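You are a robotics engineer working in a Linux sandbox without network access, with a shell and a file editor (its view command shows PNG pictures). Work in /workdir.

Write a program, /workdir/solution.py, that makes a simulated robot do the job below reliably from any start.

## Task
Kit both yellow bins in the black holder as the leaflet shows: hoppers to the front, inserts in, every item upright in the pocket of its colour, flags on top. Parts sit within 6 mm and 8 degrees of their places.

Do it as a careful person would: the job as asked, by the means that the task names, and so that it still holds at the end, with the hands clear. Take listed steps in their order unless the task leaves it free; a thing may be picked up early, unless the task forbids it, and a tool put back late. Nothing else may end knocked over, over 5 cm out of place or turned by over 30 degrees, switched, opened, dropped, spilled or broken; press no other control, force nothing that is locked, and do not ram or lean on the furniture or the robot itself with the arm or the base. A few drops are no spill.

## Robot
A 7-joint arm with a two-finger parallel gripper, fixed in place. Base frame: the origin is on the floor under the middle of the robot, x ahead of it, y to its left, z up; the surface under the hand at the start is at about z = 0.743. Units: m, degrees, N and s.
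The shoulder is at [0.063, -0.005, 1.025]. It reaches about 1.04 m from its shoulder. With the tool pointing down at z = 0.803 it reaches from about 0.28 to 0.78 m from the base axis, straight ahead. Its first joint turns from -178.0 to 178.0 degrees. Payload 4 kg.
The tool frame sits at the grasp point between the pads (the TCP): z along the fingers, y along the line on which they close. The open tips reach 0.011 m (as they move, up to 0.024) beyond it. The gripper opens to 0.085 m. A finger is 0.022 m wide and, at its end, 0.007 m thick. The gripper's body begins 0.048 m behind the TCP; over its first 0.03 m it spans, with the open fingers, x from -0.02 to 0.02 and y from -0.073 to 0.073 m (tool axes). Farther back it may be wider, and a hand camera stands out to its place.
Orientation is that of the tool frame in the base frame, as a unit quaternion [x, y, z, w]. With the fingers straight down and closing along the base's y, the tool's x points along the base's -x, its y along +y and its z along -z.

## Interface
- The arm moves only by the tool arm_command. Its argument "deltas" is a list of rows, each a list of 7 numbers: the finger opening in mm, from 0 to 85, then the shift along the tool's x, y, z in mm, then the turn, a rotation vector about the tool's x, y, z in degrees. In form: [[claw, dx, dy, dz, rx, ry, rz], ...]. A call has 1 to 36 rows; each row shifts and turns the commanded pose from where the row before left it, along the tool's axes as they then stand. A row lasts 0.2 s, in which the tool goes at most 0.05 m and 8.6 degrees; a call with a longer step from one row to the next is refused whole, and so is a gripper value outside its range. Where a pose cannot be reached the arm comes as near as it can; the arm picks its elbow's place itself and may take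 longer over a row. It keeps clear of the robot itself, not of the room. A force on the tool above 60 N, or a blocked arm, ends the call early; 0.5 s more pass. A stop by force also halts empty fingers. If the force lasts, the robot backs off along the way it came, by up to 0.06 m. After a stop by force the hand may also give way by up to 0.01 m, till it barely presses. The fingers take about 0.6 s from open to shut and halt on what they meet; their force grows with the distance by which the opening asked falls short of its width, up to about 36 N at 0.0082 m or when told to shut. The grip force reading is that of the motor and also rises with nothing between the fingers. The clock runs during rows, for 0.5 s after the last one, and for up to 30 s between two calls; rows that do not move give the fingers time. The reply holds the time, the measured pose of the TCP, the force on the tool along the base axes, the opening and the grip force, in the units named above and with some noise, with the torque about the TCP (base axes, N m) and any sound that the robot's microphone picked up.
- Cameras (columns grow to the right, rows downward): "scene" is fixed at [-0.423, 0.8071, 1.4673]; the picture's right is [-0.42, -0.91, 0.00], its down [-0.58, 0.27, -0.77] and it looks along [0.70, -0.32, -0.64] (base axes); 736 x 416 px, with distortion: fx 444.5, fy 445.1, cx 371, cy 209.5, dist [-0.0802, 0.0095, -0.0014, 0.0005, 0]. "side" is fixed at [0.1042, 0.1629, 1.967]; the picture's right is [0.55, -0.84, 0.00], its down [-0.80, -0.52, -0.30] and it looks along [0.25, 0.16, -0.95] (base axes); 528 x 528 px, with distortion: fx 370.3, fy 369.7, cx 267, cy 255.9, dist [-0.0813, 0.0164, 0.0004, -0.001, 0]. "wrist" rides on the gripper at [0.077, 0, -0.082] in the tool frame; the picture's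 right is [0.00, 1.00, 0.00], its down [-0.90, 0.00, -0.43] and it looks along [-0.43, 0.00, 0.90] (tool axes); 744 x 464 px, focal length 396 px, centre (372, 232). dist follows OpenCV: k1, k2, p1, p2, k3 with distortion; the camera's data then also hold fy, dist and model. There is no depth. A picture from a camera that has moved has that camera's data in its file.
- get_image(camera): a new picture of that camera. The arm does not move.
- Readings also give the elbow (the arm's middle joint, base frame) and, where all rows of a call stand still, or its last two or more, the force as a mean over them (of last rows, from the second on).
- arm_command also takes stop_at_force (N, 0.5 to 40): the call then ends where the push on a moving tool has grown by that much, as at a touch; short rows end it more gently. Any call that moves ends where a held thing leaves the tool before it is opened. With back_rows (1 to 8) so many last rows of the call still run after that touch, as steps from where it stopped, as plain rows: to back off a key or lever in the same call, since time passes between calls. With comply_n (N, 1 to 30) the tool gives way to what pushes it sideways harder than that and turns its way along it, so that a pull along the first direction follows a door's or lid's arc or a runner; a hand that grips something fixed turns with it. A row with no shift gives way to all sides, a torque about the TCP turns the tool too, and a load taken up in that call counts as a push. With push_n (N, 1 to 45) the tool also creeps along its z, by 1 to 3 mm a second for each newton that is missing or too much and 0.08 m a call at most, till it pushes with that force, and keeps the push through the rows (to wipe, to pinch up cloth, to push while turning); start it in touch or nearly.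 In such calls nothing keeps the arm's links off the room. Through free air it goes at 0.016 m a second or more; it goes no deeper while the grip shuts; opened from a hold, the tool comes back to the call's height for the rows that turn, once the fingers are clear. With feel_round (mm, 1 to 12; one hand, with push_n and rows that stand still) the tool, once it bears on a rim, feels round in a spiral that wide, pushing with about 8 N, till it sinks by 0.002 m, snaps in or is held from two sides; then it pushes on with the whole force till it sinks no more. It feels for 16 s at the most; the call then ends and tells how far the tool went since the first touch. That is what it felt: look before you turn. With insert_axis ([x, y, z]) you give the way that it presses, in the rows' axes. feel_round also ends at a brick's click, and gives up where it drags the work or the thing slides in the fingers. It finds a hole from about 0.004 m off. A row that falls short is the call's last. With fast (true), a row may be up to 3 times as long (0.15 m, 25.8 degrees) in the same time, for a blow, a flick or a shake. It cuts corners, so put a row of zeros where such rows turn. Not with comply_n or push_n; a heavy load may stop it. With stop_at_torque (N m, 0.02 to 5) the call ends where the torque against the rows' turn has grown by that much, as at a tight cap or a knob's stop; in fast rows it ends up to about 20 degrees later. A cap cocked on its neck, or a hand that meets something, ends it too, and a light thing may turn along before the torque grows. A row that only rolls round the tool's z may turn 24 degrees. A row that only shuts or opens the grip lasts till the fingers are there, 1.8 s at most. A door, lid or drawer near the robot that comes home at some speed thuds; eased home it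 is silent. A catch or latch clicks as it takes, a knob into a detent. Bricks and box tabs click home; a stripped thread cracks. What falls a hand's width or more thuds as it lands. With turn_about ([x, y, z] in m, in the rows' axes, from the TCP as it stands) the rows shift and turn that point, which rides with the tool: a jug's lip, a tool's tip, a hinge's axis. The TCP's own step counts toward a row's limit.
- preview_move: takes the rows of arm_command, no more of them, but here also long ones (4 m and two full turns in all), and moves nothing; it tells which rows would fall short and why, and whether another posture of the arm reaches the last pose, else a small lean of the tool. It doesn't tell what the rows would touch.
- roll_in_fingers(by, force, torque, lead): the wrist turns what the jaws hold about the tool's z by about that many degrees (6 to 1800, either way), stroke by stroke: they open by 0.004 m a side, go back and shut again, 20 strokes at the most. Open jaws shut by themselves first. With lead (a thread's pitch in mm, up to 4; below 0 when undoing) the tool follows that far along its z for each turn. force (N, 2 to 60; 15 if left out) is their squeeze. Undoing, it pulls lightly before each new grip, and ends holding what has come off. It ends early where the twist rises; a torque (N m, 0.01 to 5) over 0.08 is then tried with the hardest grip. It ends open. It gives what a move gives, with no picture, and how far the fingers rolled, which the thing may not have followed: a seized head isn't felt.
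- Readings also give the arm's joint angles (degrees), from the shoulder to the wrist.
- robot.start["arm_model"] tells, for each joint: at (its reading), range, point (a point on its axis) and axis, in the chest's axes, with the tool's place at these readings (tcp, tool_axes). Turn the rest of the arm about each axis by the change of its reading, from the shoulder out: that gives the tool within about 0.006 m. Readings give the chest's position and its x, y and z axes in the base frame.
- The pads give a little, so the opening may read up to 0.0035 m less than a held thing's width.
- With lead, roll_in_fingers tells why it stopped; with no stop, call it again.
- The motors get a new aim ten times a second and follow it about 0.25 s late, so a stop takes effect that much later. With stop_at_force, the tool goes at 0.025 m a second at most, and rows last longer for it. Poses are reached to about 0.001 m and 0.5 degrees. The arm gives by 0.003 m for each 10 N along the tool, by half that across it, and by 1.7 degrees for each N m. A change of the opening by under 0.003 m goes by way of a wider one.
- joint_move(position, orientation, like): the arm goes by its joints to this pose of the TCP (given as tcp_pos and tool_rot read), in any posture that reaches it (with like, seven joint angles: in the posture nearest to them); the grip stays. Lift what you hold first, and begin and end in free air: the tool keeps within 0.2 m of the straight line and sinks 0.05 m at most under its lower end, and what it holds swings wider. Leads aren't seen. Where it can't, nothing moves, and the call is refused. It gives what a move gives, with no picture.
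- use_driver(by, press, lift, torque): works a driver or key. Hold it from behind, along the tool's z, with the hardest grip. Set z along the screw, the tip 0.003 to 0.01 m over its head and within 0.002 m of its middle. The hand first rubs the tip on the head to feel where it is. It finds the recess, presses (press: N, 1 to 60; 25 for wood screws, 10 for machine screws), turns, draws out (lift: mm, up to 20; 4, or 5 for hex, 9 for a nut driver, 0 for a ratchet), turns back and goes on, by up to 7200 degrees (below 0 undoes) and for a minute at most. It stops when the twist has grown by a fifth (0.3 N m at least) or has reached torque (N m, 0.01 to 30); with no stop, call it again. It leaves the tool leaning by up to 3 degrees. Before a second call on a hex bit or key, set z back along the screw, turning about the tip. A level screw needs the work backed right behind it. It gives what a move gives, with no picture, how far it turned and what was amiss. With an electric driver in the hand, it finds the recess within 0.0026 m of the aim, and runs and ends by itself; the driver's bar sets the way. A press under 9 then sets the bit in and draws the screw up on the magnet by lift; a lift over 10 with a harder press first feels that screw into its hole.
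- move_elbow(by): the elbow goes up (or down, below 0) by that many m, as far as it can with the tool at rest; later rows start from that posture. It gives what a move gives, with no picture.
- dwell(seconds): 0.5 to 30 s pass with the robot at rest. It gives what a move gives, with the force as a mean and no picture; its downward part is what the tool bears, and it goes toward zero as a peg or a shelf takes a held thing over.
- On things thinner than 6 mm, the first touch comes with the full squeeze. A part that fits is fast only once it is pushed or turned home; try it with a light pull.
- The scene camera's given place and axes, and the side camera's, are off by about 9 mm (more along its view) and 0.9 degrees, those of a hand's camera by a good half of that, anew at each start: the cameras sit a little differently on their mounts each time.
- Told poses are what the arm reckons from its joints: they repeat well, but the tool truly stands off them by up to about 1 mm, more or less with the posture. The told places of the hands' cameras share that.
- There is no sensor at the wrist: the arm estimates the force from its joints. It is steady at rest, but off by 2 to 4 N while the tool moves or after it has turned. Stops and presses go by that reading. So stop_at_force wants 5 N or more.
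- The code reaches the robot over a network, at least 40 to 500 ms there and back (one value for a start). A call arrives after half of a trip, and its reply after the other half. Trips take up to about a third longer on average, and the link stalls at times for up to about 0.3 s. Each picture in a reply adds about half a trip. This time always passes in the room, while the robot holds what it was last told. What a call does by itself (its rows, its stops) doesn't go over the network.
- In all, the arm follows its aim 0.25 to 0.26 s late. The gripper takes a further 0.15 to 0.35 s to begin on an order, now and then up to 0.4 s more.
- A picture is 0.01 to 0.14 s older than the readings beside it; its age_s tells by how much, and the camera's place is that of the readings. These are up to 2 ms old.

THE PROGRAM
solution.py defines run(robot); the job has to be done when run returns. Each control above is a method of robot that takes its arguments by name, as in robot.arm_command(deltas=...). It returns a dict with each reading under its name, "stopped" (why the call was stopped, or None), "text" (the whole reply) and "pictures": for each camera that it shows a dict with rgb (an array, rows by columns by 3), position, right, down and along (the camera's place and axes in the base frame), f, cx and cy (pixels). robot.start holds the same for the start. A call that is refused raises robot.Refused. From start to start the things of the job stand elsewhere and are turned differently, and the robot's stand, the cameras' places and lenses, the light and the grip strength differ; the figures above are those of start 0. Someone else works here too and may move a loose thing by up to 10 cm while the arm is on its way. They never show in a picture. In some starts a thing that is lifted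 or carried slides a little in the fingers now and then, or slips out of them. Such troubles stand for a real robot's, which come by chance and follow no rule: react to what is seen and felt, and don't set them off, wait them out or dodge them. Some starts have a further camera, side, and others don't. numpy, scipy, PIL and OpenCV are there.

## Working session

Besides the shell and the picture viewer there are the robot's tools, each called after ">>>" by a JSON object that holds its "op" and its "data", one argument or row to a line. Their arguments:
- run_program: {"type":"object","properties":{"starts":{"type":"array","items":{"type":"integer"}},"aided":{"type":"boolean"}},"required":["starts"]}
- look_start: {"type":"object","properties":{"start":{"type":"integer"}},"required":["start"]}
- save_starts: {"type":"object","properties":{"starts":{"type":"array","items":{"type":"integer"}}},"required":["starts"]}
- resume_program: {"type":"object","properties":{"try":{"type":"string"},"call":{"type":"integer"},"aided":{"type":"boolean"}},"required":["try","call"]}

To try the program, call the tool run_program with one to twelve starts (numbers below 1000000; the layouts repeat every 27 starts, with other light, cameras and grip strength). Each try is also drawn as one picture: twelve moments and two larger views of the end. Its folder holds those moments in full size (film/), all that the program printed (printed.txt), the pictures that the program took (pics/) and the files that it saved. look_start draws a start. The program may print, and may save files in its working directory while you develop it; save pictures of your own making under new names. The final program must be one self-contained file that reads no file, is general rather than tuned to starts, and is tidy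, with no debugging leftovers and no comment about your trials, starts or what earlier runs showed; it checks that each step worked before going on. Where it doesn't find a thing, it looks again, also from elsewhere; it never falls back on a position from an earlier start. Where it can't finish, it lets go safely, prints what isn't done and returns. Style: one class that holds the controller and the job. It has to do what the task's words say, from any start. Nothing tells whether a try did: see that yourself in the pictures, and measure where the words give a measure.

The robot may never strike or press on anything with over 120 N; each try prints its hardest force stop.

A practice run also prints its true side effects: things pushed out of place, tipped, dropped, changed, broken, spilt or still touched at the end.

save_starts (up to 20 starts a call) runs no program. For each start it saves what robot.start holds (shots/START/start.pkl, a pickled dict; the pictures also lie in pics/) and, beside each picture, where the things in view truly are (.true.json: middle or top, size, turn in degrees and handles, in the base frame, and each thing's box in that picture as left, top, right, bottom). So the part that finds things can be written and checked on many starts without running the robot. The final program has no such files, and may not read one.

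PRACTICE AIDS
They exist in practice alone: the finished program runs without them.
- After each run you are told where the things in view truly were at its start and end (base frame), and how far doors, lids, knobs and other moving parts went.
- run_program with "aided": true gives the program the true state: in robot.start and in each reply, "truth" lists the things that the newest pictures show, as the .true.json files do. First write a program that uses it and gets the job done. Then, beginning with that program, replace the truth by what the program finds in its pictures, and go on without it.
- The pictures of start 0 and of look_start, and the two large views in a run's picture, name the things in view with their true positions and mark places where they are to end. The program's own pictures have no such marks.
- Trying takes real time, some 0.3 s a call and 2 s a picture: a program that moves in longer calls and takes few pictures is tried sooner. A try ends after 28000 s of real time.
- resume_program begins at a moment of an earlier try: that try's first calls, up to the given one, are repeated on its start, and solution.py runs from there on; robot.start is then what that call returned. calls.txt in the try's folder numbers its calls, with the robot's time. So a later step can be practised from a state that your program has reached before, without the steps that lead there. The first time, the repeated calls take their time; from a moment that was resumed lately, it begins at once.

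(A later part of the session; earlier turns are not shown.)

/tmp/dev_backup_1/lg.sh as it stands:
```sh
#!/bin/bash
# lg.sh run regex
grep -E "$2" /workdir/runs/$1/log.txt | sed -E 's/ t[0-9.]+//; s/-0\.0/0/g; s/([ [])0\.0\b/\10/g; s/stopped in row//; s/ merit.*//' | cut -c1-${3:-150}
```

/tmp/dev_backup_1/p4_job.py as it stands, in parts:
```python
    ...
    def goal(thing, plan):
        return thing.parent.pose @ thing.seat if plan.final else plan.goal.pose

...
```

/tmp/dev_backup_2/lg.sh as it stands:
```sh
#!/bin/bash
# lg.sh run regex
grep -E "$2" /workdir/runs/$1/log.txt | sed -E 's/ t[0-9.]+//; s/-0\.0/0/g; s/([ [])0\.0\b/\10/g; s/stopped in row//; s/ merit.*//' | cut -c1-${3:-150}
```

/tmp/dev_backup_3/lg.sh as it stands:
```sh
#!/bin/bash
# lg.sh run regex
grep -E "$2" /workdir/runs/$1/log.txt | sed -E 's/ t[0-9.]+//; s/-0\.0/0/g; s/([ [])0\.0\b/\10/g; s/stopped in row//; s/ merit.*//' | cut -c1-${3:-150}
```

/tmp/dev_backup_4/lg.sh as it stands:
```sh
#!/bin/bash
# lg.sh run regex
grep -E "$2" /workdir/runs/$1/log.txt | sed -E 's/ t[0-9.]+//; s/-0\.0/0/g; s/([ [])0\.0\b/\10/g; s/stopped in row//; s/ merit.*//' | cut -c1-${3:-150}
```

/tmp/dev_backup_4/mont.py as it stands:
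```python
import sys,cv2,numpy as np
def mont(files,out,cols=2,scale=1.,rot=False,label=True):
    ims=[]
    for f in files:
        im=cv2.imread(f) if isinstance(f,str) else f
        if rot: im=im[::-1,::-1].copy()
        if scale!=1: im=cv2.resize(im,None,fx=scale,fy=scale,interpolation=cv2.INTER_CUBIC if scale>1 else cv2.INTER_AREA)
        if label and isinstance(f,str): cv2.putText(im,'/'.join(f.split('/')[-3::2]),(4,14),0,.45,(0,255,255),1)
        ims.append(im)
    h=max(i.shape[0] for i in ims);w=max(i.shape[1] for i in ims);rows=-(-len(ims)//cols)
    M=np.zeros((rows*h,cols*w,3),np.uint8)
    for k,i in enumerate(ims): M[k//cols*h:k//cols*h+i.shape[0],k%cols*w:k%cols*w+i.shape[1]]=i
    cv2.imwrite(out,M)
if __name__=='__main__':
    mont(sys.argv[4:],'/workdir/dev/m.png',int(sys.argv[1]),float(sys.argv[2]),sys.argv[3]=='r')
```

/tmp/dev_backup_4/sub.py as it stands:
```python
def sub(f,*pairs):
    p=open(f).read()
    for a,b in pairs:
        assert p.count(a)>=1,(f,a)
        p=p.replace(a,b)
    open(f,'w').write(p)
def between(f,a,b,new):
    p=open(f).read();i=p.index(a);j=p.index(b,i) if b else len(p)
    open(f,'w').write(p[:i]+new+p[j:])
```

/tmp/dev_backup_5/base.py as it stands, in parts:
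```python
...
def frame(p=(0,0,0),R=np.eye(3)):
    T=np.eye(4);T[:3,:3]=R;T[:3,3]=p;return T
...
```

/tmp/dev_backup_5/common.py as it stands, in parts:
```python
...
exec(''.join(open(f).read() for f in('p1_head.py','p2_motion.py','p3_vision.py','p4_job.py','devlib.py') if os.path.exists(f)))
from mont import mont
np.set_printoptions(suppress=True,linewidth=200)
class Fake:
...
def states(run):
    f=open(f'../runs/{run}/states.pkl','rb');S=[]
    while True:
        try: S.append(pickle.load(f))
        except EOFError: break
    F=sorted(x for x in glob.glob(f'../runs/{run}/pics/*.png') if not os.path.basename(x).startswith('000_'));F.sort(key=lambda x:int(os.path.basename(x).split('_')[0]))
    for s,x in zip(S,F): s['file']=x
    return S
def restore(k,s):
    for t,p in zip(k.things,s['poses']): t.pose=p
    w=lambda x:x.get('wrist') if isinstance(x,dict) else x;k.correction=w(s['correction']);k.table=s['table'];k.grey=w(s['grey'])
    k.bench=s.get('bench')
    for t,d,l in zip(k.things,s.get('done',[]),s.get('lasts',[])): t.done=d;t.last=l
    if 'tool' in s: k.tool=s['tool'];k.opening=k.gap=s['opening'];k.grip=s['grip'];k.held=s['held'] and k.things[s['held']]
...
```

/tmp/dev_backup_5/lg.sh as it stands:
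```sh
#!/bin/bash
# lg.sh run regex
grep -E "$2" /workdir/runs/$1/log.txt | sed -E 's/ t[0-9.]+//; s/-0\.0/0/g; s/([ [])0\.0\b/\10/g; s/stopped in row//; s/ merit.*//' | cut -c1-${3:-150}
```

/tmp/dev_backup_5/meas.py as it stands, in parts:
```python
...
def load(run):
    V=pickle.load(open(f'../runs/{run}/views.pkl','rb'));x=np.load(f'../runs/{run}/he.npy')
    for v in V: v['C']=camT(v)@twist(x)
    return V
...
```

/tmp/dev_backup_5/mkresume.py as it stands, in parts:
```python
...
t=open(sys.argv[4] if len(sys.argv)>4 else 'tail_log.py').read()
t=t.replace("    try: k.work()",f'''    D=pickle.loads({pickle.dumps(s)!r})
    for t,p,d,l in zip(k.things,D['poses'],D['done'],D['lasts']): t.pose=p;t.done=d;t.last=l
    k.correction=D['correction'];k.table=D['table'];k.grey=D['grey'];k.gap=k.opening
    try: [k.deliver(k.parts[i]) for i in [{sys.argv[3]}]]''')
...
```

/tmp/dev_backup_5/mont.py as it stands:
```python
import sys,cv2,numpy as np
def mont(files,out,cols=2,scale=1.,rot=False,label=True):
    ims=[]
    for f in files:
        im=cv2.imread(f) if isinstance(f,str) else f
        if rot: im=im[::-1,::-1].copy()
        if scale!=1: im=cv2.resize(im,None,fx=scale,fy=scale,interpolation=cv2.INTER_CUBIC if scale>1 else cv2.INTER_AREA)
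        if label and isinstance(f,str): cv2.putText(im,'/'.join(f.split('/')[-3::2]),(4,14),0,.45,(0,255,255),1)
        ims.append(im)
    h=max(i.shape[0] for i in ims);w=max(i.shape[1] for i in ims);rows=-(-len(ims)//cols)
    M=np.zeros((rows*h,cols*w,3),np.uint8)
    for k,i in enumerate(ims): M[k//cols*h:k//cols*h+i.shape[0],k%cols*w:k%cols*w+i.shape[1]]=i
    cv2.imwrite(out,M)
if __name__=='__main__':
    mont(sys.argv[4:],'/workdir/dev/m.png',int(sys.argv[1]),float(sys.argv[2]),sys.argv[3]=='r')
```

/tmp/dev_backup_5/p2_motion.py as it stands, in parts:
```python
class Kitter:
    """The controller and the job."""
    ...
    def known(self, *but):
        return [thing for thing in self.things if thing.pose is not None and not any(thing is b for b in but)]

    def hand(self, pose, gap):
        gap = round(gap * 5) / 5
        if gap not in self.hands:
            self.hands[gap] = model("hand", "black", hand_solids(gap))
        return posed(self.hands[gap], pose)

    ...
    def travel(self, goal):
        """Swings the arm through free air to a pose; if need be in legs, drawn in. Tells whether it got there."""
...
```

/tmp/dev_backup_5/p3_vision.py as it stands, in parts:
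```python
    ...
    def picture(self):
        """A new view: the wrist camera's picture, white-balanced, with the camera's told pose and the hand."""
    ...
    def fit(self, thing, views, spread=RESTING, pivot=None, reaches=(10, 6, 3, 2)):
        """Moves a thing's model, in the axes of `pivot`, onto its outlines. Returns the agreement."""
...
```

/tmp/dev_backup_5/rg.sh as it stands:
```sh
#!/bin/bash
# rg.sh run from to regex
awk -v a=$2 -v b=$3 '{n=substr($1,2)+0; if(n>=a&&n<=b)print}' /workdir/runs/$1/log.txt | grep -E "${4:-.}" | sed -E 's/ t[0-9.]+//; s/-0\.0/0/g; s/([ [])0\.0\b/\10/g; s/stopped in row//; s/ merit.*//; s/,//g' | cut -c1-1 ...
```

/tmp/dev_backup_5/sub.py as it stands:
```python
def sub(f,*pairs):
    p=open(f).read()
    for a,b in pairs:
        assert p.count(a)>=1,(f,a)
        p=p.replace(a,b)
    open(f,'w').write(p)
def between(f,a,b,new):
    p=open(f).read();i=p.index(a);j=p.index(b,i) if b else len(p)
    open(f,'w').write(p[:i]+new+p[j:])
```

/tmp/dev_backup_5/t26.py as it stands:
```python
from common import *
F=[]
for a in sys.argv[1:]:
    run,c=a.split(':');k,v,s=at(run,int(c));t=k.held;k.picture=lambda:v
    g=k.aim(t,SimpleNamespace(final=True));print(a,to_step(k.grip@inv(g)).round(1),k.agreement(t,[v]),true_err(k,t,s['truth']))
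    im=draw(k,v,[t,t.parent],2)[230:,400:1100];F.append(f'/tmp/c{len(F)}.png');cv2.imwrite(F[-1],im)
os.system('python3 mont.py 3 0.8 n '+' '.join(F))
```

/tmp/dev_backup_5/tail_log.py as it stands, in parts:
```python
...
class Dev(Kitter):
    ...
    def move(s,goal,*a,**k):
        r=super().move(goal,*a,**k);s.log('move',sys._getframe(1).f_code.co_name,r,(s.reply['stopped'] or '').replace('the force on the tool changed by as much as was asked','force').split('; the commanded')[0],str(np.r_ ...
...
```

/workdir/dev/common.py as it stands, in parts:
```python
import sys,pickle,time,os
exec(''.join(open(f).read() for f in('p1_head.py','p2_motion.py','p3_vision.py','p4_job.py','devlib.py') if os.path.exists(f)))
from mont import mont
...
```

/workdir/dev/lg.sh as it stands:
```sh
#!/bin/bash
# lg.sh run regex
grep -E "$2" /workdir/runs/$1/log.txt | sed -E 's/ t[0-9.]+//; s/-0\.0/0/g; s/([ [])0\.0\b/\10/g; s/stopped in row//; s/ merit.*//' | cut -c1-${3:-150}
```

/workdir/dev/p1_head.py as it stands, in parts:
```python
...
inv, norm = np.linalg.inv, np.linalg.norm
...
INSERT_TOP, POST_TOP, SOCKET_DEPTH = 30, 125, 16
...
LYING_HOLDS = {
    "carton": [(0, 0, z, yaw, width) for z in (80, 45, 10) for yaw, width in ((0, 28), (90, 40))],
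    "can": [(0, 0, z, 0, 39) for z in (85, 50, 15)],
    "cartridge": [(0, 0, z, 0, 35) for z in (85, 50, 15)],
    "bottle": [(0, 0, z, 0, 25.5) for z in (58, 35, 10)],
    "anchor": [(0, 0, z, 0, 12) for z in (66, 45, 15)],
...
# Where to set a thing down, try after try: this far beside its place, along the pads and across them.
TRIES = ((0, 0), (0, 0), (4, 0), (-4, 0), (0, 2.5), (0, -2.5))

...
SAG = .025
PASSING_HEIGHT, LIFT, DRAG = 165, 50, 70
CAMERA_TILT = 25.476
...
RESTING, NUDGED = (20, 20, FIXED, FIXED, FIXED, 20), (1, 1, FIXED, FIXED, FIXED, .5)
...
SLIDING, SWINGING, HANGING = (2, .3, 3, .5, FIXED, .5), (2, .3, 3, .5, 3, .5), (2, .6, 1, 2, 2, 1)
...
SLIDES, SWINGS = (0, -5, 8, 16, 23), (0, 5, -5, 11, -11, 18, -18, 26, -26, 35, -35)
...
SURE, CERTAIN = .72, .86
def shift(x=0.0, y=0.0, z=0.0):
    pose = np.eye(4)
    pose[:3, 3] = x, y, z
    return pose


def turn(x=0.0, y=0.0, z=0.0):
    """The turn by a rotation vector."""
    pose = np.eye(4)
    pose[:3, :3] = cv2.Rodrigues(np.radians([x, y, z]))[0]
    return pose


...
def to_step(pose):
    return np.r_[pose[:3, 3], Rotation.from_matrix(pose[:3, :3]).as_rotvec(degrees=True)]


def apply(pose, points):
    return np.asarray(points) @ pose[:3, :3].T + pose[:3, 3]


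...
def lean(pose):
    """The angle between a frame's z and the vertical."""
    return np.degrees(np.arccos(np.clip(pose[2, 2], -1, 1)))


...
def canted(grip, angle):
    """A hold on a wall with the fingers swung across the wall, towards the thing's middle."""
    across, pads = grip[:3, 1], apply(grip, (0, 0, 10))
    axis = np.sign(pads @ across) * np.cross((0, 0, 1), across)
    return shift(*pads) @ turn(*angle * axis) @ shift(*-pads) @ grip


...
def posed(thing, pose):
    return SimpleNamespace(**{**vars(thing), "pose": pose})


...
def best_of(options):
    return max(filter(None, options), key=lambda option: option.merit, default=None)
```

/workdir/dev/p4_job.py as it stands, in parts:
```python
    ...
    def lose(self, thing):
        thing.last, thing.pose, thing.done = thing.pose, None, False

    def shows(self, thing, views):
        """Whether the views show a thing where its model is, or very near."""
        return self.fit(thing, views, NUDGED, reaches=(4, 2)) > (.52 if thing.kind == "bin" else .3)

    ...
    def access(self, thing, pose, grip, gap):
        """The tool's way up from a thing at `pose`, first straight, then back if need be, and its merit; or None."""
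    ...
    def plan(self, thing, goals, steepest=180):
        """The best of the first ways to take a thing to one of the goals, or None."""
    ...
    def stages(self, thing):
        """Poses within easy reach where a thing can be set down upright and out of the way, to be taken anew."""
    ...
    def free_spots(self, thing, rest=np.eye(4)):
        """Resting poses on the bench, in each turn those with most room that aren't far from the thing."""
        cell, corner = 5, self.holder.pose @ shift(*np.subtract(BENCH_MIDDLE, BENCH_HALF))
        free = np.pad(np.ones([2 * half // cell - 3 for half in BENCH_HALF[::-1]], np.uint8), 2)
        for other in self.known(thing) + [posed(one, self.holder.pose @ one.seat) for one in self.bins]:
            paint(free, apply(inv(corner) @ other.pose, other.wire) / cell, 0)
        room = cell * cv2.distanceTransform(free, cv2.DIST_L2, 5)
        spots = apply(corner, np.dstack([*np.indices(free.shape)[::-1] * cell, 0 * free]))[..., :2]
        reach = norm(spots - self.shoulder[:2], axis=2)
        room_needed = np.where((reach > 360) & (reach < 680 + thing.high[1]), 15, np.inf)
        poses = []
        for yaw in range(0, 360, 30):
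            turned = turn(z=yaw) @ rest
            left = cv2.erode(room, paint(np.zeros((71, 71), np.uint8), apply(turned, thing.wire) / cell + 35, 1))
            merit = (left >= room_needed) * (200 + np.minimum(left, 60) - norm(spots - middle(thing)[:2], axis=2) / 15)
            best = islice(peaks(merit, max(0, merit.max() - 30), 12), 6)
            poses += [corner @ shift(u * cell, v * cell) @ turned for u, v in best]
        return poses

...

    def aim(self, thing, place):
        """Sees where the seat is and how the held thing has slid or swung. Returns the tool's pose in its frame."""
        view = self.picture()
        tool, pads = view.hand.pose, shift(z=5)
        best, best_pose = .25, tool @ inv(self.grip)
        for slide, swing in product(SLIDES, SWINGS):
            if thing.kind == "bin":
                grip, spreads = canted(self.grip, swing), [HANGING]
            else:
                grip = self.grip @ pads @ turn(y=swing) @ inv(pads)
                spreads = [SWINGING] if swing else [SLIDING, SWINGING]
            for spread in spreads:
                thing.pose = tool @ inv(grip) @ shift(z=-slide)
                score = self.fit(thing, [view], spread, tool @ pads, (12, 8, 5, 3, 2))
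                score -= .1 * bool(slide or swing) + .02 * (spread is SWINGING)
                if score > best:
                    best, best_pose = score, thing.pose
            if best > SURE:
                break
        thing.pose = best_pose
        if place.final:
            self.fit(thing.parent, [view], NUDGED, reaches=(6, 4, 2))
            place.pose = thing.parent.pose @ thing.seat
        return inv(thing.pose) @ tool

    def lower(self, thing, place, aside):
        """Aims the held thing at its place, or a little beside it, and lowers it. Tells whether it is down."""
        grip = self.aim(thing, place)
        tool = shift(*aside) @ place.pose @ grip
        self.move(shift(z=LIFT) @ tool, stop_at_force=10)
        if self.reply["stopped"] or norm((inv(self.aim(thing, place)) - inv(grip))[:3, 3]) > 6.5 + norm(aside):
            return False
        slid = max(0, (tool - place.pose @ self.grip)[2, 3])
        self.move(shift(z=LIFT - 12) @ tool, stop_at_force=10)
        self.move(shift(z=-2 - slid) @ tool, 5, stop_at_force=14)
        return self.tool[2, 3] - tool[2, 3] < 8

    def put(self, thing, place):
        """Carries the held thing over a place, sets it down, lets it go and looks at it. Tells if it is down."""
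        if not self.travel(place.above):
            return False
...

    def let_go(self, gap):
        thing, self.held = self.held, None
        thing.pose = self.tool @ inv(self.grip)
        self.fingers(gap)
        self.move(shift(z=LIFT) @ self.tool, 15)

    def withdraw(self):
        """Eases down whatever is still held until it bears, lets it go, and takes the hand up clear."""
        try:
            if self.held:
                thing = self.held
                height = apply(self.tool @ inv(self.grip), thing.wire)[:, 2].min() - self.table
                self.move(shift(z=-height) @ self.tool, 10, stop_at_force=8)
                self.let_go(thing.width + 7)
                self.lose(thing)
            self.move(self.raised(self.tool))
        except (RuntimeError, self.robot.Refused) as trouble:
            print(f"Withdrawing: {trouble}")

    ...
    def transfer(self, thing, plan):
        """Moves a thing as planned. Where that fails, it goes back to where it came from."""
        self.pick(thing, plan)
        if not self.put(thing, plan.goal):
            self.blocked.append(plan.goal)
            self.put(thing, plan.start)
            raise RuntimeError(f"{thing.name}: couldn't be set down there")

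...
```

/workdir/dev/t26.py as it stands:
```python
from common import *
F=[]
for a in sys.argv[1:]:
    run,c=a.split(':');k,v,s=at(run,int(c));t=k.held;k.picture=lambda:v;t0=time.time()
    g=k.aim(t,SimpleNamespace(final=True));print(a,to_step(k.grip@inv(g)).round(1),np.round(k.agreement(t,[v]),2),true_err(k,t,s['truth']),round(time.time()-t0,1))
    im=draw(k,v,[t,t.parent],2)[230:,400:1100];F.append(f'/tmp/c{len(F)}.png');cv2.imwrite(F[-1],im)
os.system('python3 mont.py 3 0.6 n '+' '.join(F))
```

```bash
cd /workdir/dev; python3 - <<'E'
from sub import *
between('p4_job.py','    def aim(self, thing, place):','    def let_go(self','''    def aim(self, thing, place):
        """Sees where the seat is and how the held thing has slid or swung. Returns the tool's pose in its frame."""
        view = self.picture()
        tool = view.hand.pose
        best, best_pose = .25, tool @ inv(self.grip)
        for slide, swing in product(SLIDES, SWINGS):
            grip, pads = shift(z=slide) @ self.grip, shift(z=5 + slide / 2)
            if thing.kind == "bin":
                grip, spreads = canted(grip, swing), [HANGING]
            else:
                grip, spreads = grip @ pads @ turn(y=swing) @ inv(pads), [SWINGING] if swing else [SLIDING, SWINGING]
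            for spread in spreads:
                thing.pose = tool @ inv(grip)
                score = self.fit(thing, [view], spread, tool @ pads, (12, 8, 5, 3, 2))
                score -= .1 * bool(slide or swing) + .02 * (spread is SWINGING)
                if score > best:
                    best, best_pose = score, thing.pose
            if best > SURE:
                break
        thing.pose = best_pose
        if place.final:
            self.fit(thing.parent, [view], NUDGED, reaches=(6, 4, 2))
            place.pose = thing.parent.pose @ thing.seat
        return inv(thing.pose) @ tool

    def lower(self, thing, place, aside):
        """Aims the held thing at its place, or a little beside it, and lowers it. Returns how far short it stops."""
        grip = self.aim(thing, place)
        if norm(to_step(inv(self.grip) @ grip)) > 10:
            self.move(place.above @ inv(self.grip) @ grip)
        tool = shift(*aside) @ place.pose @ grip
        self.move(shift(z=LIFT) @ tool, stop_at_force=10)
        if not self.reply["stopped"] and norm((inv(self.aim(thing, place)) - inv(grip))[:3, 3]) < 6.5 + norm(aside):
            slid = max(0, (tool - place.pose @ self.grip)[2, 3])
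            self.move(shift(z=LIFT - 12) @ tool, stop_at_force=10)
            self.move(shift(z=-2 - slid) @ tool, 5, stop_at_force=14)
        return self.tool[2, 3] - tool[2, 3]

    def put(self, thing, place):
        """Carries the held thing over a place, sets it down, lets it go and looks at it. Tells if it is down."""
        if not self.travel(place.above):
            return False
        across, rim = self.tool[:3, 1], 0
        for x, y in TRIES:
            short = self.lower(thing, place, x * np.cross((0, 0, 1), across) + y * across)
            if short < max(8, rim - 11):
                break
            rim = short if short < INSERT_TOP else rim
            self.move(shift(z=LIFT) @ self.tool, 15)
            self.move(shift(z=PASSING_HEIGHT - LIFT - short - place.pose[2, 3] + self.table) @ self.tool)
        else:
            return False
        self.let_go(place.gap)
        self.move(place.above)
        thing.pose = place.pose
        thing.done = place.final
        if not self.shows(thing, [self.picture()]):
            self.lose(thing)
        return True

''')
E
python3 t26.py 024_start23:384 024_start23:388 024_start23:396 024_start23:409 024_start24:390 024_start24:425 024_start24:436
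```

```text
024_start23:384 [-56.6  -0.1  -9.   -0.   28.9  -0.1] [ 0.93 68.  ] [-0.3, -3.0, -2.6, -0.4, 29.2, 34.0] 3.1
024_start23:388 [-56.5  -0.   -8.9   0.   29.   -0. ] [ 0.93 68.  ] [-0.0, -2.9, -3.3, -0.3, 29.3, 34.0] 2.7
024_start23:396 [-56.5  -0.   -9.1   0.   28.9  -0. ] [ 0.93 68.  ] [0.2, -5.2, -5.2, 0.5, 29.0, 37.0] 2.2
024_start23:409 [-56.5  -0.1 -10.2  -0.1  28.7  -0.1] [ 0.93 68.  ] [6.5, -4.7, -8.0, -0.2, 29.1, 42.0] 1.5
024_start24:390 [ 0.1  0.   0.   0.  -0.   0. ] [ 0.76 36.  ] None 0.2
024_start24:425 [ 1.3  0.1 -7.9  0.  -0.   0. ] [ 0.83 31.  ] None 1.3
024_start24:436 [ 1.3 -0.  -0.7 -0.  -0.  -0. ] [ 0.74 37.  ] None 0.1
```

```bash
cd /workdir/dev; python3 - <<'E'
from sub import *
between('p4_job.py','    def lower(self, thing, place, aside):','        self.let_go(place.gap)','''    def lower(self, thing, place, grip, aside):
        """Lowers the held thing onto its place, or a little beside it. Returns how far short of it the thing stops."""
        tool = shift(*aside) @ place.pose @ grip
        self.move(shift(z=LIFT) @ tool, stop_at_force=10)
        if not self.reply["stopped"] and norm((inv(self.aim(thing, place)) - inv(grip))[:3, 3]) < 6.5 + norm(aside):
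            slid = max(0, (tool - place.pose @ self.grip)[2, 3])
            self.move(shift(z=LIFT - 12) @ tool, stop_at_force=10)
            self.move(shift(z=-2 - slid) @ tool, 5, stop_at_force=14)
        return self.tool[2, 3] - tool[2, 3]

    def put(self, thing, place):
        """Carries the held thing over a place, sets it down, lets it go and looks at it. Tells if it is down."""
        if not self.travel(place.above):
            return False
        across, rim = self.tool[:3, 1], np.inf
        for x, y in TRIES:
            change = inv(self.grip) @ self.aim(thing, place)
            if place.final and lean(change) > 15:
                return False
            if lean(change) > 3:
                self.move(place.above @ change)
            short = self.lower(thing, place, self.grip @ change, x * np.cross((0, 0, 1), across) + y * across)
            if short < (14 if 11 < rim - self.tool[2, 3] < INSERT_TOP else 8):
                break
            rim = self.tool[2, 3]
            self.move(shift(z=LIFT) @ self.tool, 15)
            self.move(place.above @ change)
        else:
            return False
''')
sub('p4_job.py',
('''        """Moves a thing as planned. Where that fails, it goes back to where it came from."""
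''','''        """Moves a thing as planned. Where that fails, it is set down in the open or where it came from."""
'''),
('''            self.put(thing, plan.start)
''','''            spots = self.stages(thing) if thing.kind in LYING_HOLDS else ()
            self.put(thing, best_of(self.access(thing, pose, self.grip, plan.start.gap) for pose in spots) or plan.start)
'''),
('''                height = apply(self.tool @ inv(self.grip), thing.wire)[:, 2].min() - self.table
''','''                height = apply(self.tool, self.load(self.tool)[0].wire)[:, 2].min() - self.table - 2
'''),
('''        for other in self.known(thing) + [posed(one''','''        to_edge = cv2.distanceTransform(free, cv2.DIST_L2, 5)
        for other in self.known(thing) + [posed(one'''),
("room = cell * cv2.distanceTransform(free, cv2.DIST_L2, 5)","room = cell * np.minimum(cv2.distanceTransform(free, cv2.DIST_L2, 5), 3 + to_edge / 3)"))
sub('p1_head.py',("(0, 2.5), (0, -2.5))","(0, 2.5), (0, -2.5), (8, 0), (-8, 0))"))
E
cat t10.py t12.py t24.py
```

```text
# offline planning over surveyed runs
from common import *
def dry(k):
    out=[];k.holder.done=True
    if 0: k.bench = np.vstack([apply(thing.pose, thing.wire[thing.wire[:, 2] < 5]) for thing in k.known()])
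    for t in k.parts:
        if t.pose is None: out.append(t.name+':MISSING')
        for _ in range(4):
            if t.pose is None: break
            p=k.route(t);p=k.clearing(t,p) or p;it=p and p.thing
            if not p: out.append(t.name+':NONE'+(' '+it.name if it else ''));break
            m=it or t;m.pose=p.goal.pose;m.staged=True
            out.append(('' if p.goal.final else f'[{m.name}->{apply(inv(k.holder.pose),m.pose[:3,3]).round()[:2]}]')+str(p.tilt)+(f'c{p.cant}' if p.cant else '')+('(%d,%d)'%tuple(p.goal.grip[:2,3]) if m.kind=='bin' else 'w%d'%p.width if m.kind=='flag' else ''))
            if p.goal.final: break
        t.pose=t.parent.pose@t.seat;t.done=True
    return out
if __name__=='__main__':
  for run in sys.argv[1:]:
    k=Kitter(Fake(0));restore(k,pickle.load(open(f'layouts/{run}.pkl' if run.isdigit() else f'../runs/{run}/survey.pkl','rb')));t0=time.time()
    print(run,*dry(k),round(time.time()-t0),'s')
# Monte Carlo of lying items: t12.py seed count [kind]
from t11 import *
from collections import Counter
def case(seed,kind=None):
    rng=np.random.default_rng(seed);n=rng.integers(27);k=Kitter(Fake(0));restore(k,pickle.load(open(f'layouts/{n}.pkl','rb')))
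    while True:
        i=rng.integers(4,18);t=k.parts[i]
        if kind in(None,t.kind) and t.pose is not None: break
    for p in k.parts[:i]: p.pose=p.parent.pose@p.seat;p.done=True
    o=t.pose[:2,3].copy()
    while True:
        R=rests(t,(90,));r=R[-1] if t.kind=='flag' else R[rng.integers(len(R))];yaw=rng.uniform(0,360)
        t.pose=shift(*o+rng.normal(0,35,2),k.table)@turn(z=yaw)@r
        t.pose=shift(*t.pose[:3,2]*t.high[2]*.6)@t.pose
        if k.distance(t,k.known(t))>0 and apply(inv(k.holder.pose),middle(t))[1]>-175: return k,t,n
def reasons(k,t):
    C=Counter()
    for d in DEPTHS:
      for tilt in [s*x for x in LYING_TILTS for s in(1,-1)]:
        for g,w in k.holds(t,tilt,d):
            for sp in range(0, 360, 15 if t.kind in RADIUS else 180):
                p=t.pose@turn(z=sp);tool=p@g
                if tool[2,2]<-.3 and abs(tool[2,1])<.3: C[why(k,t,p,g,w+10)]+=1
    return dict(C)
if __name__=='__main__':
  for seed in range(int(sys.argv[1]),int(sys.argv[1])+int(sys.argv[2])):
    k,t,n=case(seed,(sys.argv[3:]or[None])[0]);m=apply(inv(k.holder.pose),middle(t)).round();a=round(bearing((inv(k.holder.pose)@t.pose)[:2,2]));c=chain(k,t)
    print(seed,n,t.name,m[:2],a,*c,reasons(k,t) if 'NONE' in c else '',flush=True)
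# Monte Carlo: bins/inserts/items moved by 55..100 mm
from common import *
from t10 import dry
def attempt(k,t):
    out=[]
    for _ in range(5):
        p=k.route(t);p=k.clearing(t,p) or p;it=p and p.thing
        if not p: out.append('NONE'+(' '+it.name if it else ''));return False,out
        m=it or t;m.pose=p.goal.pose;out.append((m.name if not p.goal.final else '')+str(p.tilt)+(f'c{p.cant}' if p.cant else ''))
        if p.goal.final: return True,out
    return False,out
if __name__=='__main__':
  idx=eval(sys.argv[1]);N=int(sys.argv[2]);bad=tot=0;F=[]
  for n in map(int,sys.argv[3:]):
    rng=np.random.default_rng(n)
    for i in idx:
      for rep in range(N):
        k=Kitter(Fake(0));restore(k,pickle.load(open(f'layouts/{n}.pkl','rb')));k.holder.done=True
        for t in k.parts[:i]:
            t.pose=t.parent.pose@t.seat;t.done=True
            if t.kind=='bin':
                for it in k.items:
                    if it.pose is not None and k.distance(t,[it])<5: it.pose=None
        t=k.parts[i];p=t.pose
        if p is None: continue
        for _ in range(100):
            a=rng.uniform(0,360);t.pose=shift(*turn(z=a)[:3,0]*rng.uniform(52,100))@p
            if k.distance(t,k.known(t))>3 and k.margin(t)>(70 if i<4 else 15): break
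        else: continue
        q=t.pose;P=[x.pose for x in k.things];ok,out=attempt(k,t);tot+=1
        if not ok: bad+=1;F.append((n,i,P));print(n,i,'at',q[:2,3].round(),'r',round(norm(q[:2,3]-k.shoulder[:2])),'axis',round(wrap(bearing(q[:2,1])-bearing(q[:2,3]-k.shoulder[:2]))),out,flush=True)
  print('bad',bad,'of',tot);pickle.dump(F,open(f'/tmp/fail_{sys.argv[3]}.pkl','wb'))
```

```bash
cd /workdir/dev; sed -i 's/^from mont import mont$/exec(os.environ.get("OV",""))\nfrom mont import mont/' common.py; export OMP_NUM_THREADS=1 OPENBLAS_NUM_THREADS=1; (python3 t10.py $(seq 0 26) > /tmp/a10.txt 2>&1; python3 t12.py 0 50 > /tmp/a12.txt 2>&1) & (export OV="PASSING_HEIGHT=180"; python3 t10.py $(seq 0 26) > /tmp/b10.txt 2>&1; python3 t12.py 0 50 > /tmp/b12.txt 2>&1) & wait; grep -c NONE /tmp/[ab]1[02].txt; diff <(sed 's/ [0-9]* s$//' /tmp/a10.txt) <(sed 's/ [0-9]* s$//' /tmp/b10.txt) | cut -c1-200 | head -40
```

```text
Still running in the background as job /tmp/bash_jobs.1000/84cd1b038a67 (pid 7751).
```

```bash
cat /tmp/bash_jobs.1000/84cd1b038a67/stdout | cut -c1-170; grep NONE /tmp/[ab]12.txt | cut -c1-200
```

```text
/tmp/a10.txt:0
/tmp/a12.txt:8
/tmp/b10.txt:0
/tmp/b12.txt:7
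7,9c7,9
< 6 20(65,-113) [red cartridge->[ 70. 190.]]0 0(65,-12) 0 0 0 0 0 0 [green carton->[385.  40.]]0 0 45 0 0 0 0 0 0 10w6 20w6
< 7 [blue can->[-120.  205.]]0 0(-65,-12) 20(-65,-79) 0 0 0 0 0 0 0 0 0 0 0 0 10 0 10w6 20w6
< 8 [white cartridge->[-290.  -85.]]0 0(65,-12) [green carton->[ 85. 210.]]0 0(-65,-12) 0 0 0 0 0 0 0 30 0 0 0 0 0 0 0w6 0w6
---
> 6 20(65,-113) [red cartridge->[ 70. 190.]]0 0(65,-12) 0 0 0 0 0 0 [green carton->[385.  40.]]0 0 45 0 0 10 0 0 0 10w6 20w6
> 7 [blue can->[-120.  205.]]10 0(-65,-12) 20(-65,-79) 0 0 0 0 0 0 0 0 0 0 0 0 10 0 10w6 20w6
> 8 [white cartridge->[-290.  -85.]]0 0(65,-12) [green carton->[ 25. 205.]]0 0(-65,-46) 0 0 0 0 0 0 0 30 0 0 0 0 0 0 0w6 0w6
11,12c11,12
< 10 0(65,-12) [blue can->[-60. 205.]]0 20(0,115) 0 0 0 0 0 0 0 0 0 0 0 10 0 0 0w6 0w6
< 11 0(65,-12) [red cartridge->[205. -50.]]0 30(-65,-113) 0 10 0 0 0 20 0 20 0 0 0 0 10 0 0w6 0w6
---
> 10 0(65,-12) [blue can->[-60. 205.]]0 20(34,115) 0 0 0 0 0 0 0 0 0 0 0 10 0 0 0w6 0w6
> 11 0(65,-12) [red cartridge->[205. -50.]]0 30(-65,-113) 0 20 0 0 0 20 0 20 0 0 0 0 10 0 0w6 0w6
16,17c16,17
< 15 0(65,-46) 0(-65,-46) 0 0 0 0 0 0 0 0 0 0 0 10 0 0 0w6 0w6
< 16 [white cartridge->[-230.  -65.]]0 0(65,-12) 10(-65,-45) 0 0 0 0 10 10 0 0 0 0 0 0 0 0 0w6 10w6
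---
> 15 0(65,-12) 0(-65,-46) 0 0 0 0 0 0 0 0 0 0 0 10 0 0 0w6 0w6
> 16 [white cartridge->[-230.  -65.]]0 10(65,-11) 10(-65,-45) 0 0 0 0 10 10 0 0 0 0 0 0 0 0 0w6 10w6
25,27c25,27
< 24 0(65,-46) 0(-65,-12) 0 0 0 0 0 0 0 0 0 0 0 0 0 0 20w6 30w6
< 25 0(65,22) 20(-65,-45) 0 0 0 0 0 0 -10 0 0 0 0 0 0 0 0w6 0w6
< 26 [black carton->[-315. -115.]]0 20(65,-45) 10(-65,-45) 0 0 0 0 0 0 0 0 0 0 0 0 0 0 20w6 30w6
---
> 24 10(65,-11) 0(-65,-12) 0 0 0 0 0 0 0 0 0 0 0 0 0 0 20w6 30w6
> 25 0(65,-12) 20(-65,-45) 0 0 0 0 0 0 -10 0 0 0 0 0 0 0 0w6 0w6
> 26 [black carton->[-315. -115.]]0 20(65,-45) 10(-65,-11) 0 0 0 0 0 0 0 0 0 0 0 0 0 0 20w6 30w6
/tmp/a12.txt:3 21 teal bottle [-323.  -69.] 130 NONE 18s {'J': 364, 'black carton': 134, 'table': 214, 'blue can': 40, 'white cartridge': 4}
/tmp/a12.txt:9 11 red flag [-202.  135.] -74 NONE 11s {'J': 114, 'table': 204, 'black holder': 18}
/tmp/a12.txt:13 24 red flag [-302.  262.] 141 NONE 7s {'J': 254, 'table': 66, 'wood flag rack': 16}
/tmp/a12.txt:20 24 blue can [-109.  185.] -149 NONE 17s {'table': 162, 'yellow bin': 346, 'self': 16, 'black holder': 10, 'J': 212, 'up': 6, 'white leaflet': 4}
/tmp/a12.txt:22 20 black carton [-327.  349.] 41 NONE 10s {'J': 252}
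/tmp/a12.txt:31 14 red flag [-114.  166.] -21 NONE 11s {'table': 194, 'J': 102, 'black holder': 40}
/tmp/a12.txt:41 17 green flag [-363.  120.] 172 NONE 8s {'J': 168, 'table': 144, 'wood flag rack': 24}
/tmp/a12.txt:48 3 black carton [-205. -173.] 163 NONE 12s {'table': 18, 'J': 84, 'orange can': 6, 'white cartridge': 66, 'yellow bin': 78}
/tmp/b12.txt:3 21 teal bottle [-323.  -69.] 130 NONE 17s {'J': 364, 'black carton': 134, 'table': 214, 'blue can': 40, 'white cartridge': 4}
/tmp/b12.txt:9 11 red flag [-202.  135.] -74 NONE 10s {'J': 114, 'table': 204, 'black holder': 18}
/tmp/b12.txt:13 24 red flag [-302.  262.] 141 NONE 7s {'J': 254, 'table': 66, 'wood flag rack': 16}
/tmp/b12.txt:22 20 black carton [-327.  349.] 41 NONE 9s {'J': 252}
/tmp/b12.txt:31 14 red flag [-114.  166.] -21 NONE 12s {'table': 194, 'J': 102, 'black holder': 40}
/tmp/b12.txt:41 17 green flag [-363.  120.] 172 NONE 8s {'J': 168, 'table': 144, 'wood flag rack': 24}
/tmp/b12.txt:48 3 black carton [-205. -173.] 163 NONE 12s {'table': 18, 'J': 84, 'orange can': 6, 'white cartridge': 66, 'yellow bin': 78}
```

```bash
cd /workdir/dev; sed -i 's/PASSING_HEIGHT, LIFT, DRAG = 165/PASSING_HEIGHT, LIFT, DRAG = 175/' p1_head.py; cat mkresume.py build.sh
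```

```text
# mkresume.py RUN CALL idx,idx -> tail_res.py : restores the state at the last picture <= CALL and delivers these parts
import sys,pickle
from common import states
run,c=sys.argv[1],int(sys.argv[2]);s=[s for s in states(run) if s['call']<=c][-1];s.pop('truth')
t=open(sys.argv[4] if len(sys.argv)>4 else 'tail_log.py').read()
t=t.replace("    try: k.work()",f'''    D=pickle.loads({pickle.dumps(s)!r})
    for t,p,d,l in zip(k.things,D['poses'],D['done'],D['lasts']): t.pose=p;t.done=d;t.last=l
    k.correction=D['correction'];k.table=D['table'];k.grey=D['grey'];k.gap=k.opening
    try: [k.deliver(k.parts[i]) for i in [{sys.argv[3]}]]''')
open('tail_res.py','w').write(t)
#!/bin/bash
cd /workdir/dev
if [ -n "$1" ]; then cat p1_head.py p2_motion.py p3_vision.py p4_job.py devlib.py "$1" > ../solution.py; else cat p1_head.py p2_motion.py p3_vision.py p4_job.py > ../solution.py; fi
python3 -m py_compile ../solution.py
```

```bash
cd /workdir/dev; python3 mkresume.py 024_start23 372 15 && python3 - <<'E'
from sub import *
sub('tail_res.py',("    try: [k.deliver","""    def once(t,plan):
        del k.pick;k.gap=21;k.held,k.grip,t.width=t,plan.start.grip,k.opening;k.move(plan.goal.above)
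    k.pick=once;k.items[10].done=True
    try: [k.deliver"""))
E
./build.sh tail_res.py
```

```text
(no output)
```

>>> {"op": "resume_program", "data": {
  "try": "024_start23",
  "call": 383,
  "aided": true
}}

```text
start 23: the program ran to its end; ended at 1181 s after 62 calls; force stops 0; side effects: none; picture: runs/025_start23/film.png
truly, at the start (base frame, m): pocket insert middle [0.586, 0.253, 0.802], turned 6.0 degrees; kit bin middle [0.587, 0.525, 0.803], turned -102.0 degrees; chain spray can middle [0.446, 0.301, 0.804], turned -4.0 degrees; grease cartridge middle [0.729, -0.093, 0.806], turned 170.0 degrees; threadlocker bottle middle [0.412, -0.447, 0.801], turned -84.0 degrees; oil bottle middle [0.422, 0.241, 0.801], turned -109.0 degrees; sensor carton middle [0.465, -0.435, 0.799], turned -89.0 degrees; fuse carton middle [0.704, 0.034, 0.799], turned -100.0 degrees; kit flag middle [0.705, 0.222, 0.767], turned -96.0 degrees; pocket insert middle [0.598, -0.358, 0.802], turned -7.0 degrees; kit bin middle [0.583, -0.603, 0.803], turned 67.0 degrees; safety pin carton middle [0.769, -0.214, 0.799], turned 122.0 degrees; shim carton middle [0.397, 0.38, 0.799], turned -35.0 degrees; floor anchor middle [0.472, -0.303, 0.811], turned -90.0 degrees; floor anchor middle [0.473, -0.363, 0.811], turned -87.0 degrees; resin cartridge middle [0.46, 0.173, 0.806], turned 28.0 degrees
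truly, at the end (base frame, m): pocket insert middle [0.537, 0.041, 0.812], turned -90.0 degrees; kit bin middle [0.526, 0.039, 0.809], turned 90.0 degrees; chain spray can middle [0.603, 0.069, 0.818], turned 48.0 degrees; grease cartridge middle [0.603, 0.013, 0.82], turned -94.0 degrees; threadlocker bottle middle [0.537, 0.078, 0.815], turned 40.0 degrees; oil bottle middle [0.537, 0.004, 0.815], turned -42.0 degrees; sensor carton middle [0.471, 0.07, 0.813], turned 90.0 degrees; fuse carton middle [0.471, 0.013, 0.813], turned -90.0 degrees; kit flag middle [0.705, 0.222, 0.767], turned -96.0 degrees; pocket insert middle [0.537, -0.14, 0.812], turned -90.0 degrees; kit bin middle [0.526, -0.141, 0.809], turned 90.0 degrees; safety pin carton middle [0.603, -0.113, 0.813], turned 90.0 degrees; shim carton middle [0.603, -0.169, 0.813], turned 89.0 degrees; floor anchor middle [0.537, -0.102, 0.819], turned -134.0 degrees; floor anchor middle [0.537, -0.177, 0.819], turned -135.0 degrees; resin cartridge middle [0.471, -0.111, 0.82], turned -109.0 degrees
pink carton: couldn't be set down there
pink carton: not where it was
```

```bash
cd /workdir/dev; ./lg.sh 025_start23 'PICK|aim|lower|SAY|LOSE|pink|SOUND' 130 | head -40
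```

```text
#3 aim pink carton 0.93 moved [-57.3 0 -9.0 0 29.3 0] err [0.2 -3.4 -2.3 -0.4 29.3 34.0]
#5 aim pink carton 0.93 moved [-56.6 -0.1 -9.6 0 28.9 -0.1] err [2.8 -2.1 -2.8 0 29.0 34.0]
#7 move lower True  [0.3 0.1 -0.6 0 0.1 0] F [-1.3, 0.1, 0.5] 28.0
#8 aim pink carton 0.93 moved [-66.9 0 -4.6 0 34.5 0.1] err [-1.6 -0.2 -0.9 0.2 5.4 5.0]
#11 aim pink carton 0.92 moved [-57.0 0.1 -10.7 0 28.9 0] err [4.2 -2.9 1.0 0.1 0.1 4.0]
#13 move lower True  [0.2 0.3 0 0.1 0.1 0] F [-0.6, 0.3, -0.9] 28.0
#14 aim pink carton 0.92 moved [-56.9 0 -10.6 0 29.0 0] err [3.2 -3.1 0.4 0.1 0.1 4.0]
#15 move lower True  [0.2 0.4 0.2 0 -0.1 0.4] F [0.3, -0.1, -1.9] 28.0
#16 move lower False  11: force [1.1 -0.9 27.1 -0.1 0.1 -0.1] F [-0.2, 0, 0.6] 28.0
#20 fit shows pink carton 0.43 moved [-0.1 -1.1 0 0 0 0] err [7.4 -4.2 0.1 0 0 0]
#20 SAY pink carton: couldn't be set down there
#21 PICK pink carton tilt 0 at [-0. -0.] w 28 depth 0 cant 0 z 111 lean 0 final True
#23 fit confirm pink carton 0.94 moved [8.1 0.2 0 0 0 0.1] err [0.3 -0.3 0.1 0.2 0 0]
#23 LOSE confirm pink carton [7.4 -4.2 0.1 0 0 0]
#23 SAY pink carton: not where it was
#33 LOSE recheck red cartridge [0.9 -8.3 0.7 0 0 0]
#33 LOSE recheck blue can [1.6 -8.3 0.2 0 0 0]
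#33 fit locate pink carton 0.45 moved [5.5 -0.3 0 0 0 0.5] err [2.8 -1.2 0.1 0.5 0 0]
#33 find pink carton 0.89 [0.5 0.1 0.1 -0.2 0 0]
#33 PICK pink carton tilt 0 at [-0. -0.] w 28 depth 0 cant 0 z 111 lean 0 final True
#36 fit confirm pink carton 0.93 moved [-0.1 0.5 0 0 0 0.3] err [0.3 -0.4 0.1 0 0 0]
#38 fit confirm pink carton 0.96 moved [0.2 0.1 0 0 0 -0.2] err [0.1 -0.3 0.1 -0.2 0 0]
#40 fit confirm pink carton 0.96 moved [0.1 -0.1 0 0 0 0.3] err [0.1 -0.2 0.1 0 0 0]
#45 aim pink carton 0.94 moved [0 -0.4 0.1 -0.2 0 0.1] err [-0.3 -0.4 -0.1 -0.3 0.2 0]
#46 move lower True  [0.2 0.2 -0.3 0.2 0.1 -0.1] F [0.5, -0.4, -1.1] 28.0
#47 aim pink carton 0.9 moved [0.5 -0.2 -0.3 -0.1 0 0] err [-0.1 -1.7 -0.4 -0.3 0.2 0]
#48 move lower True  [-0.1 0.3 0.3 -0.2 0.1 -0.1] F [0.7, -0.2, -2.8] 28.0
#49 move lower True  [0.5 0 1.6 -0.1 0 0.5] F [-1.2, 0.7, 3.3] 28.0
#53 fit shows pink carton 0.63 moved [-0.1 0.6 0 0 0 0] err [0.3 0.3 0.2 0.6 0 0]
#62 LOSE recheck purple bottle [2.4 -6.7 0.2 0 0 0]
#62 LOSE recheck teal bottle [2.0 -7.9 0.2 0 0 0]
#62 fit shows pink carton 0.65 moved [0.1 0.1 0 0 0 0] err [0.4 0.2 0.2 0.6 0 0]
```

```bash
cd /workdir/dev; python3 - <<'E'
from common import *
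for run,lo,hi in(('024_start23',340,392),('025_start23',0,40)):
    prev=None
    for s in states(run):
        if lo<=s['call']<=hi:
            x=[(t['centre'],t['yaw']) for t in s['truth'] if t['name']=='kit bin']
            if x!=prev and x: print(run,s['call'],x)
            prev=x or prev
k=Kitter(Fake(0));S=states('025_start23');restore(k,S[0]);print([ (k.holder.pose@b.seat)[:3,3].round() for b in k.bins])
for s in S[:9]: print(s['call'],apply(inv(k.holder.pose),s['tool'][:3,3]).round(),(inv(k.holder.pose)@s['tool'])[:3,2].round(2),(inv(k.holder.pose)@s['tool'])[:3,0].round(2))
E
./rg.sh 025_start23 0 24 'move|fingers'; R=../runs/025_start23; python3 mont.py 2 1 n $R/v003.jpg $R/v005.jpg $R/v014.jpg $R/v020.jpg
```

```text
024_start23 340 [([0.526, 0.035, 0.809], 90.0), ([0.526, -0.137, 0.809], 90.0)]
024_start23 384 [([0.526, 0.039, 0.809], 90.0), ([0.526, -0.141, 0.809], 90.0)]
025_start23 3 [([0.526, 0.039, 0.809], 90.0), ([0.526, -0.141, 0.809], 90.0)]
[array([537.,  36., 746.]), array([ 537., -136.,  746.])]
3 [117.  69. 286.] [ 0.  0. -1.] [ 1.   -0.01  0.  ]
5 [250.  70. 287.] [ 0. -0. -1.] [0.5  0.87 0.  ]
8 [245.  63. 183.] [ 0.24  0.42 -0.87] [0.44 0.76 0.48]
11 [246.  62. 308.] [ 0.24  0.42 -0.87] [0.44 0.76 0.48]
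14 [245.  62. 184.] [ 0.24  0.42 -0.87] [0.44 0.76 0.48]
20 [250.  71. 286.] [ 0.  0. -1.] [0.5  0.87 0.  ]
23 [251.  69. 287.] [ 0.  0. -1.] [0.5  0.87 0.  ]
27 [288.  79. 393.] [ 0.25  0.06 -0.97] [0.93 0.25 0.26]
29 [251. -62. 372.] [ 0.01  0.65 -0.76] [0.   0.76 0.65]
#1 move once True  [0.8 0.8 0.5 0 0 0.1] F [1.7 -1.4 -2.7] 28.0
#3 aim pink carton 0.93 moved [-57.3 0 -9.0 0 29.3 0] err [0.2 -3.4 -2.3 -0.4 29.3 34.0]
#5 aim pink carton 0.93 moved [-56.6 -0.1 -9.6 0 28.9 -0.1] err [2.8 -2.1 -2.8 0 29.0 34.0]
#6 move put True  [-0.5 -0.6 0.5 0.1 -0.2 0] F [1.9 -1.0 -4.3] 28.0
#7 move lower True  [0.3 0.1 -0.6 0 0.1 0] F [-1.3 0.1 0.5] 28.0
#8 aim pink carton 0.93 moved [-66.9 0 -4.6 0 34.5 0.1] err [-1.6 -0.2 -0.9 0.2 5.4 5.0]
#9 move put True  [-0.4 0 -0.3 0 0 0] F [-0.8 0.2 -0.6] 28.0
#10 move put True  [0 0 0.2 0 0.1 0] F [0.4 -0.3 -1.2] 28.0
#11 aim pink carton 0.92 moved [-57.0 0.1 -10.7 0 28.9 0] err [4.2 -2.9 1.0 0.1 0.1 4.0]
#12 move put True  [0.2 -0.1 -0.4 0.1 0.1 0] F [0.3 -0.3 -0.8] 28.0
#13 move lower True  [0.2 0.3 0 0.1 0.1 0] F [-0.6 0.3 -0.9] 28.0
#14 aim pink carton 0.92 moved [-56.9 0 -10.6 0 29.0 0] err [3.2 -3.1 0.4 0.1 0.1 4.0]
#15 move lower True  [0.2 0.4 0.2 0 -0.1 0.4] F [0.3 -0.1 -1.9] 28.0
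#16 move lower False  11: force [1.1 -0.9 27.1 -0.1 0.1 -0.1] F [-0.2 0 0.6] 28.0
#17 fingers 46.0 46.4 0.1 
#18 move let_go True  [-0.2 0.5 -0.1 0 0 0] F [0.5 -0.1 0] 46.4
#19 move put True  [0.8 0.2 -0.2 0 0.1 -0.2] F [-1.1 0 0.2] 46.4
#20 fit shows pink carton 0.43 moved [-0.1 -1.1 0 0 0 0] err [7.4 -4.2 0.1 0 0 0]
#21 move withdraw True  [0 0.1 -0.3 0 -0.1 0] F [-1.0 0.4 0.4] 46.4
#21 fingers 46.0 46.4 0 
#23 fit confirm pink carton 0.94 moved [8.1 0.2 0 0 0 0.1] err [0.3 -0.3 0.1 0.2 0 0]
#24 move withdraw True  [0.1 0.1 -0.1 0 0 0] F [-0.5 0.8 0.2] 46.4
```

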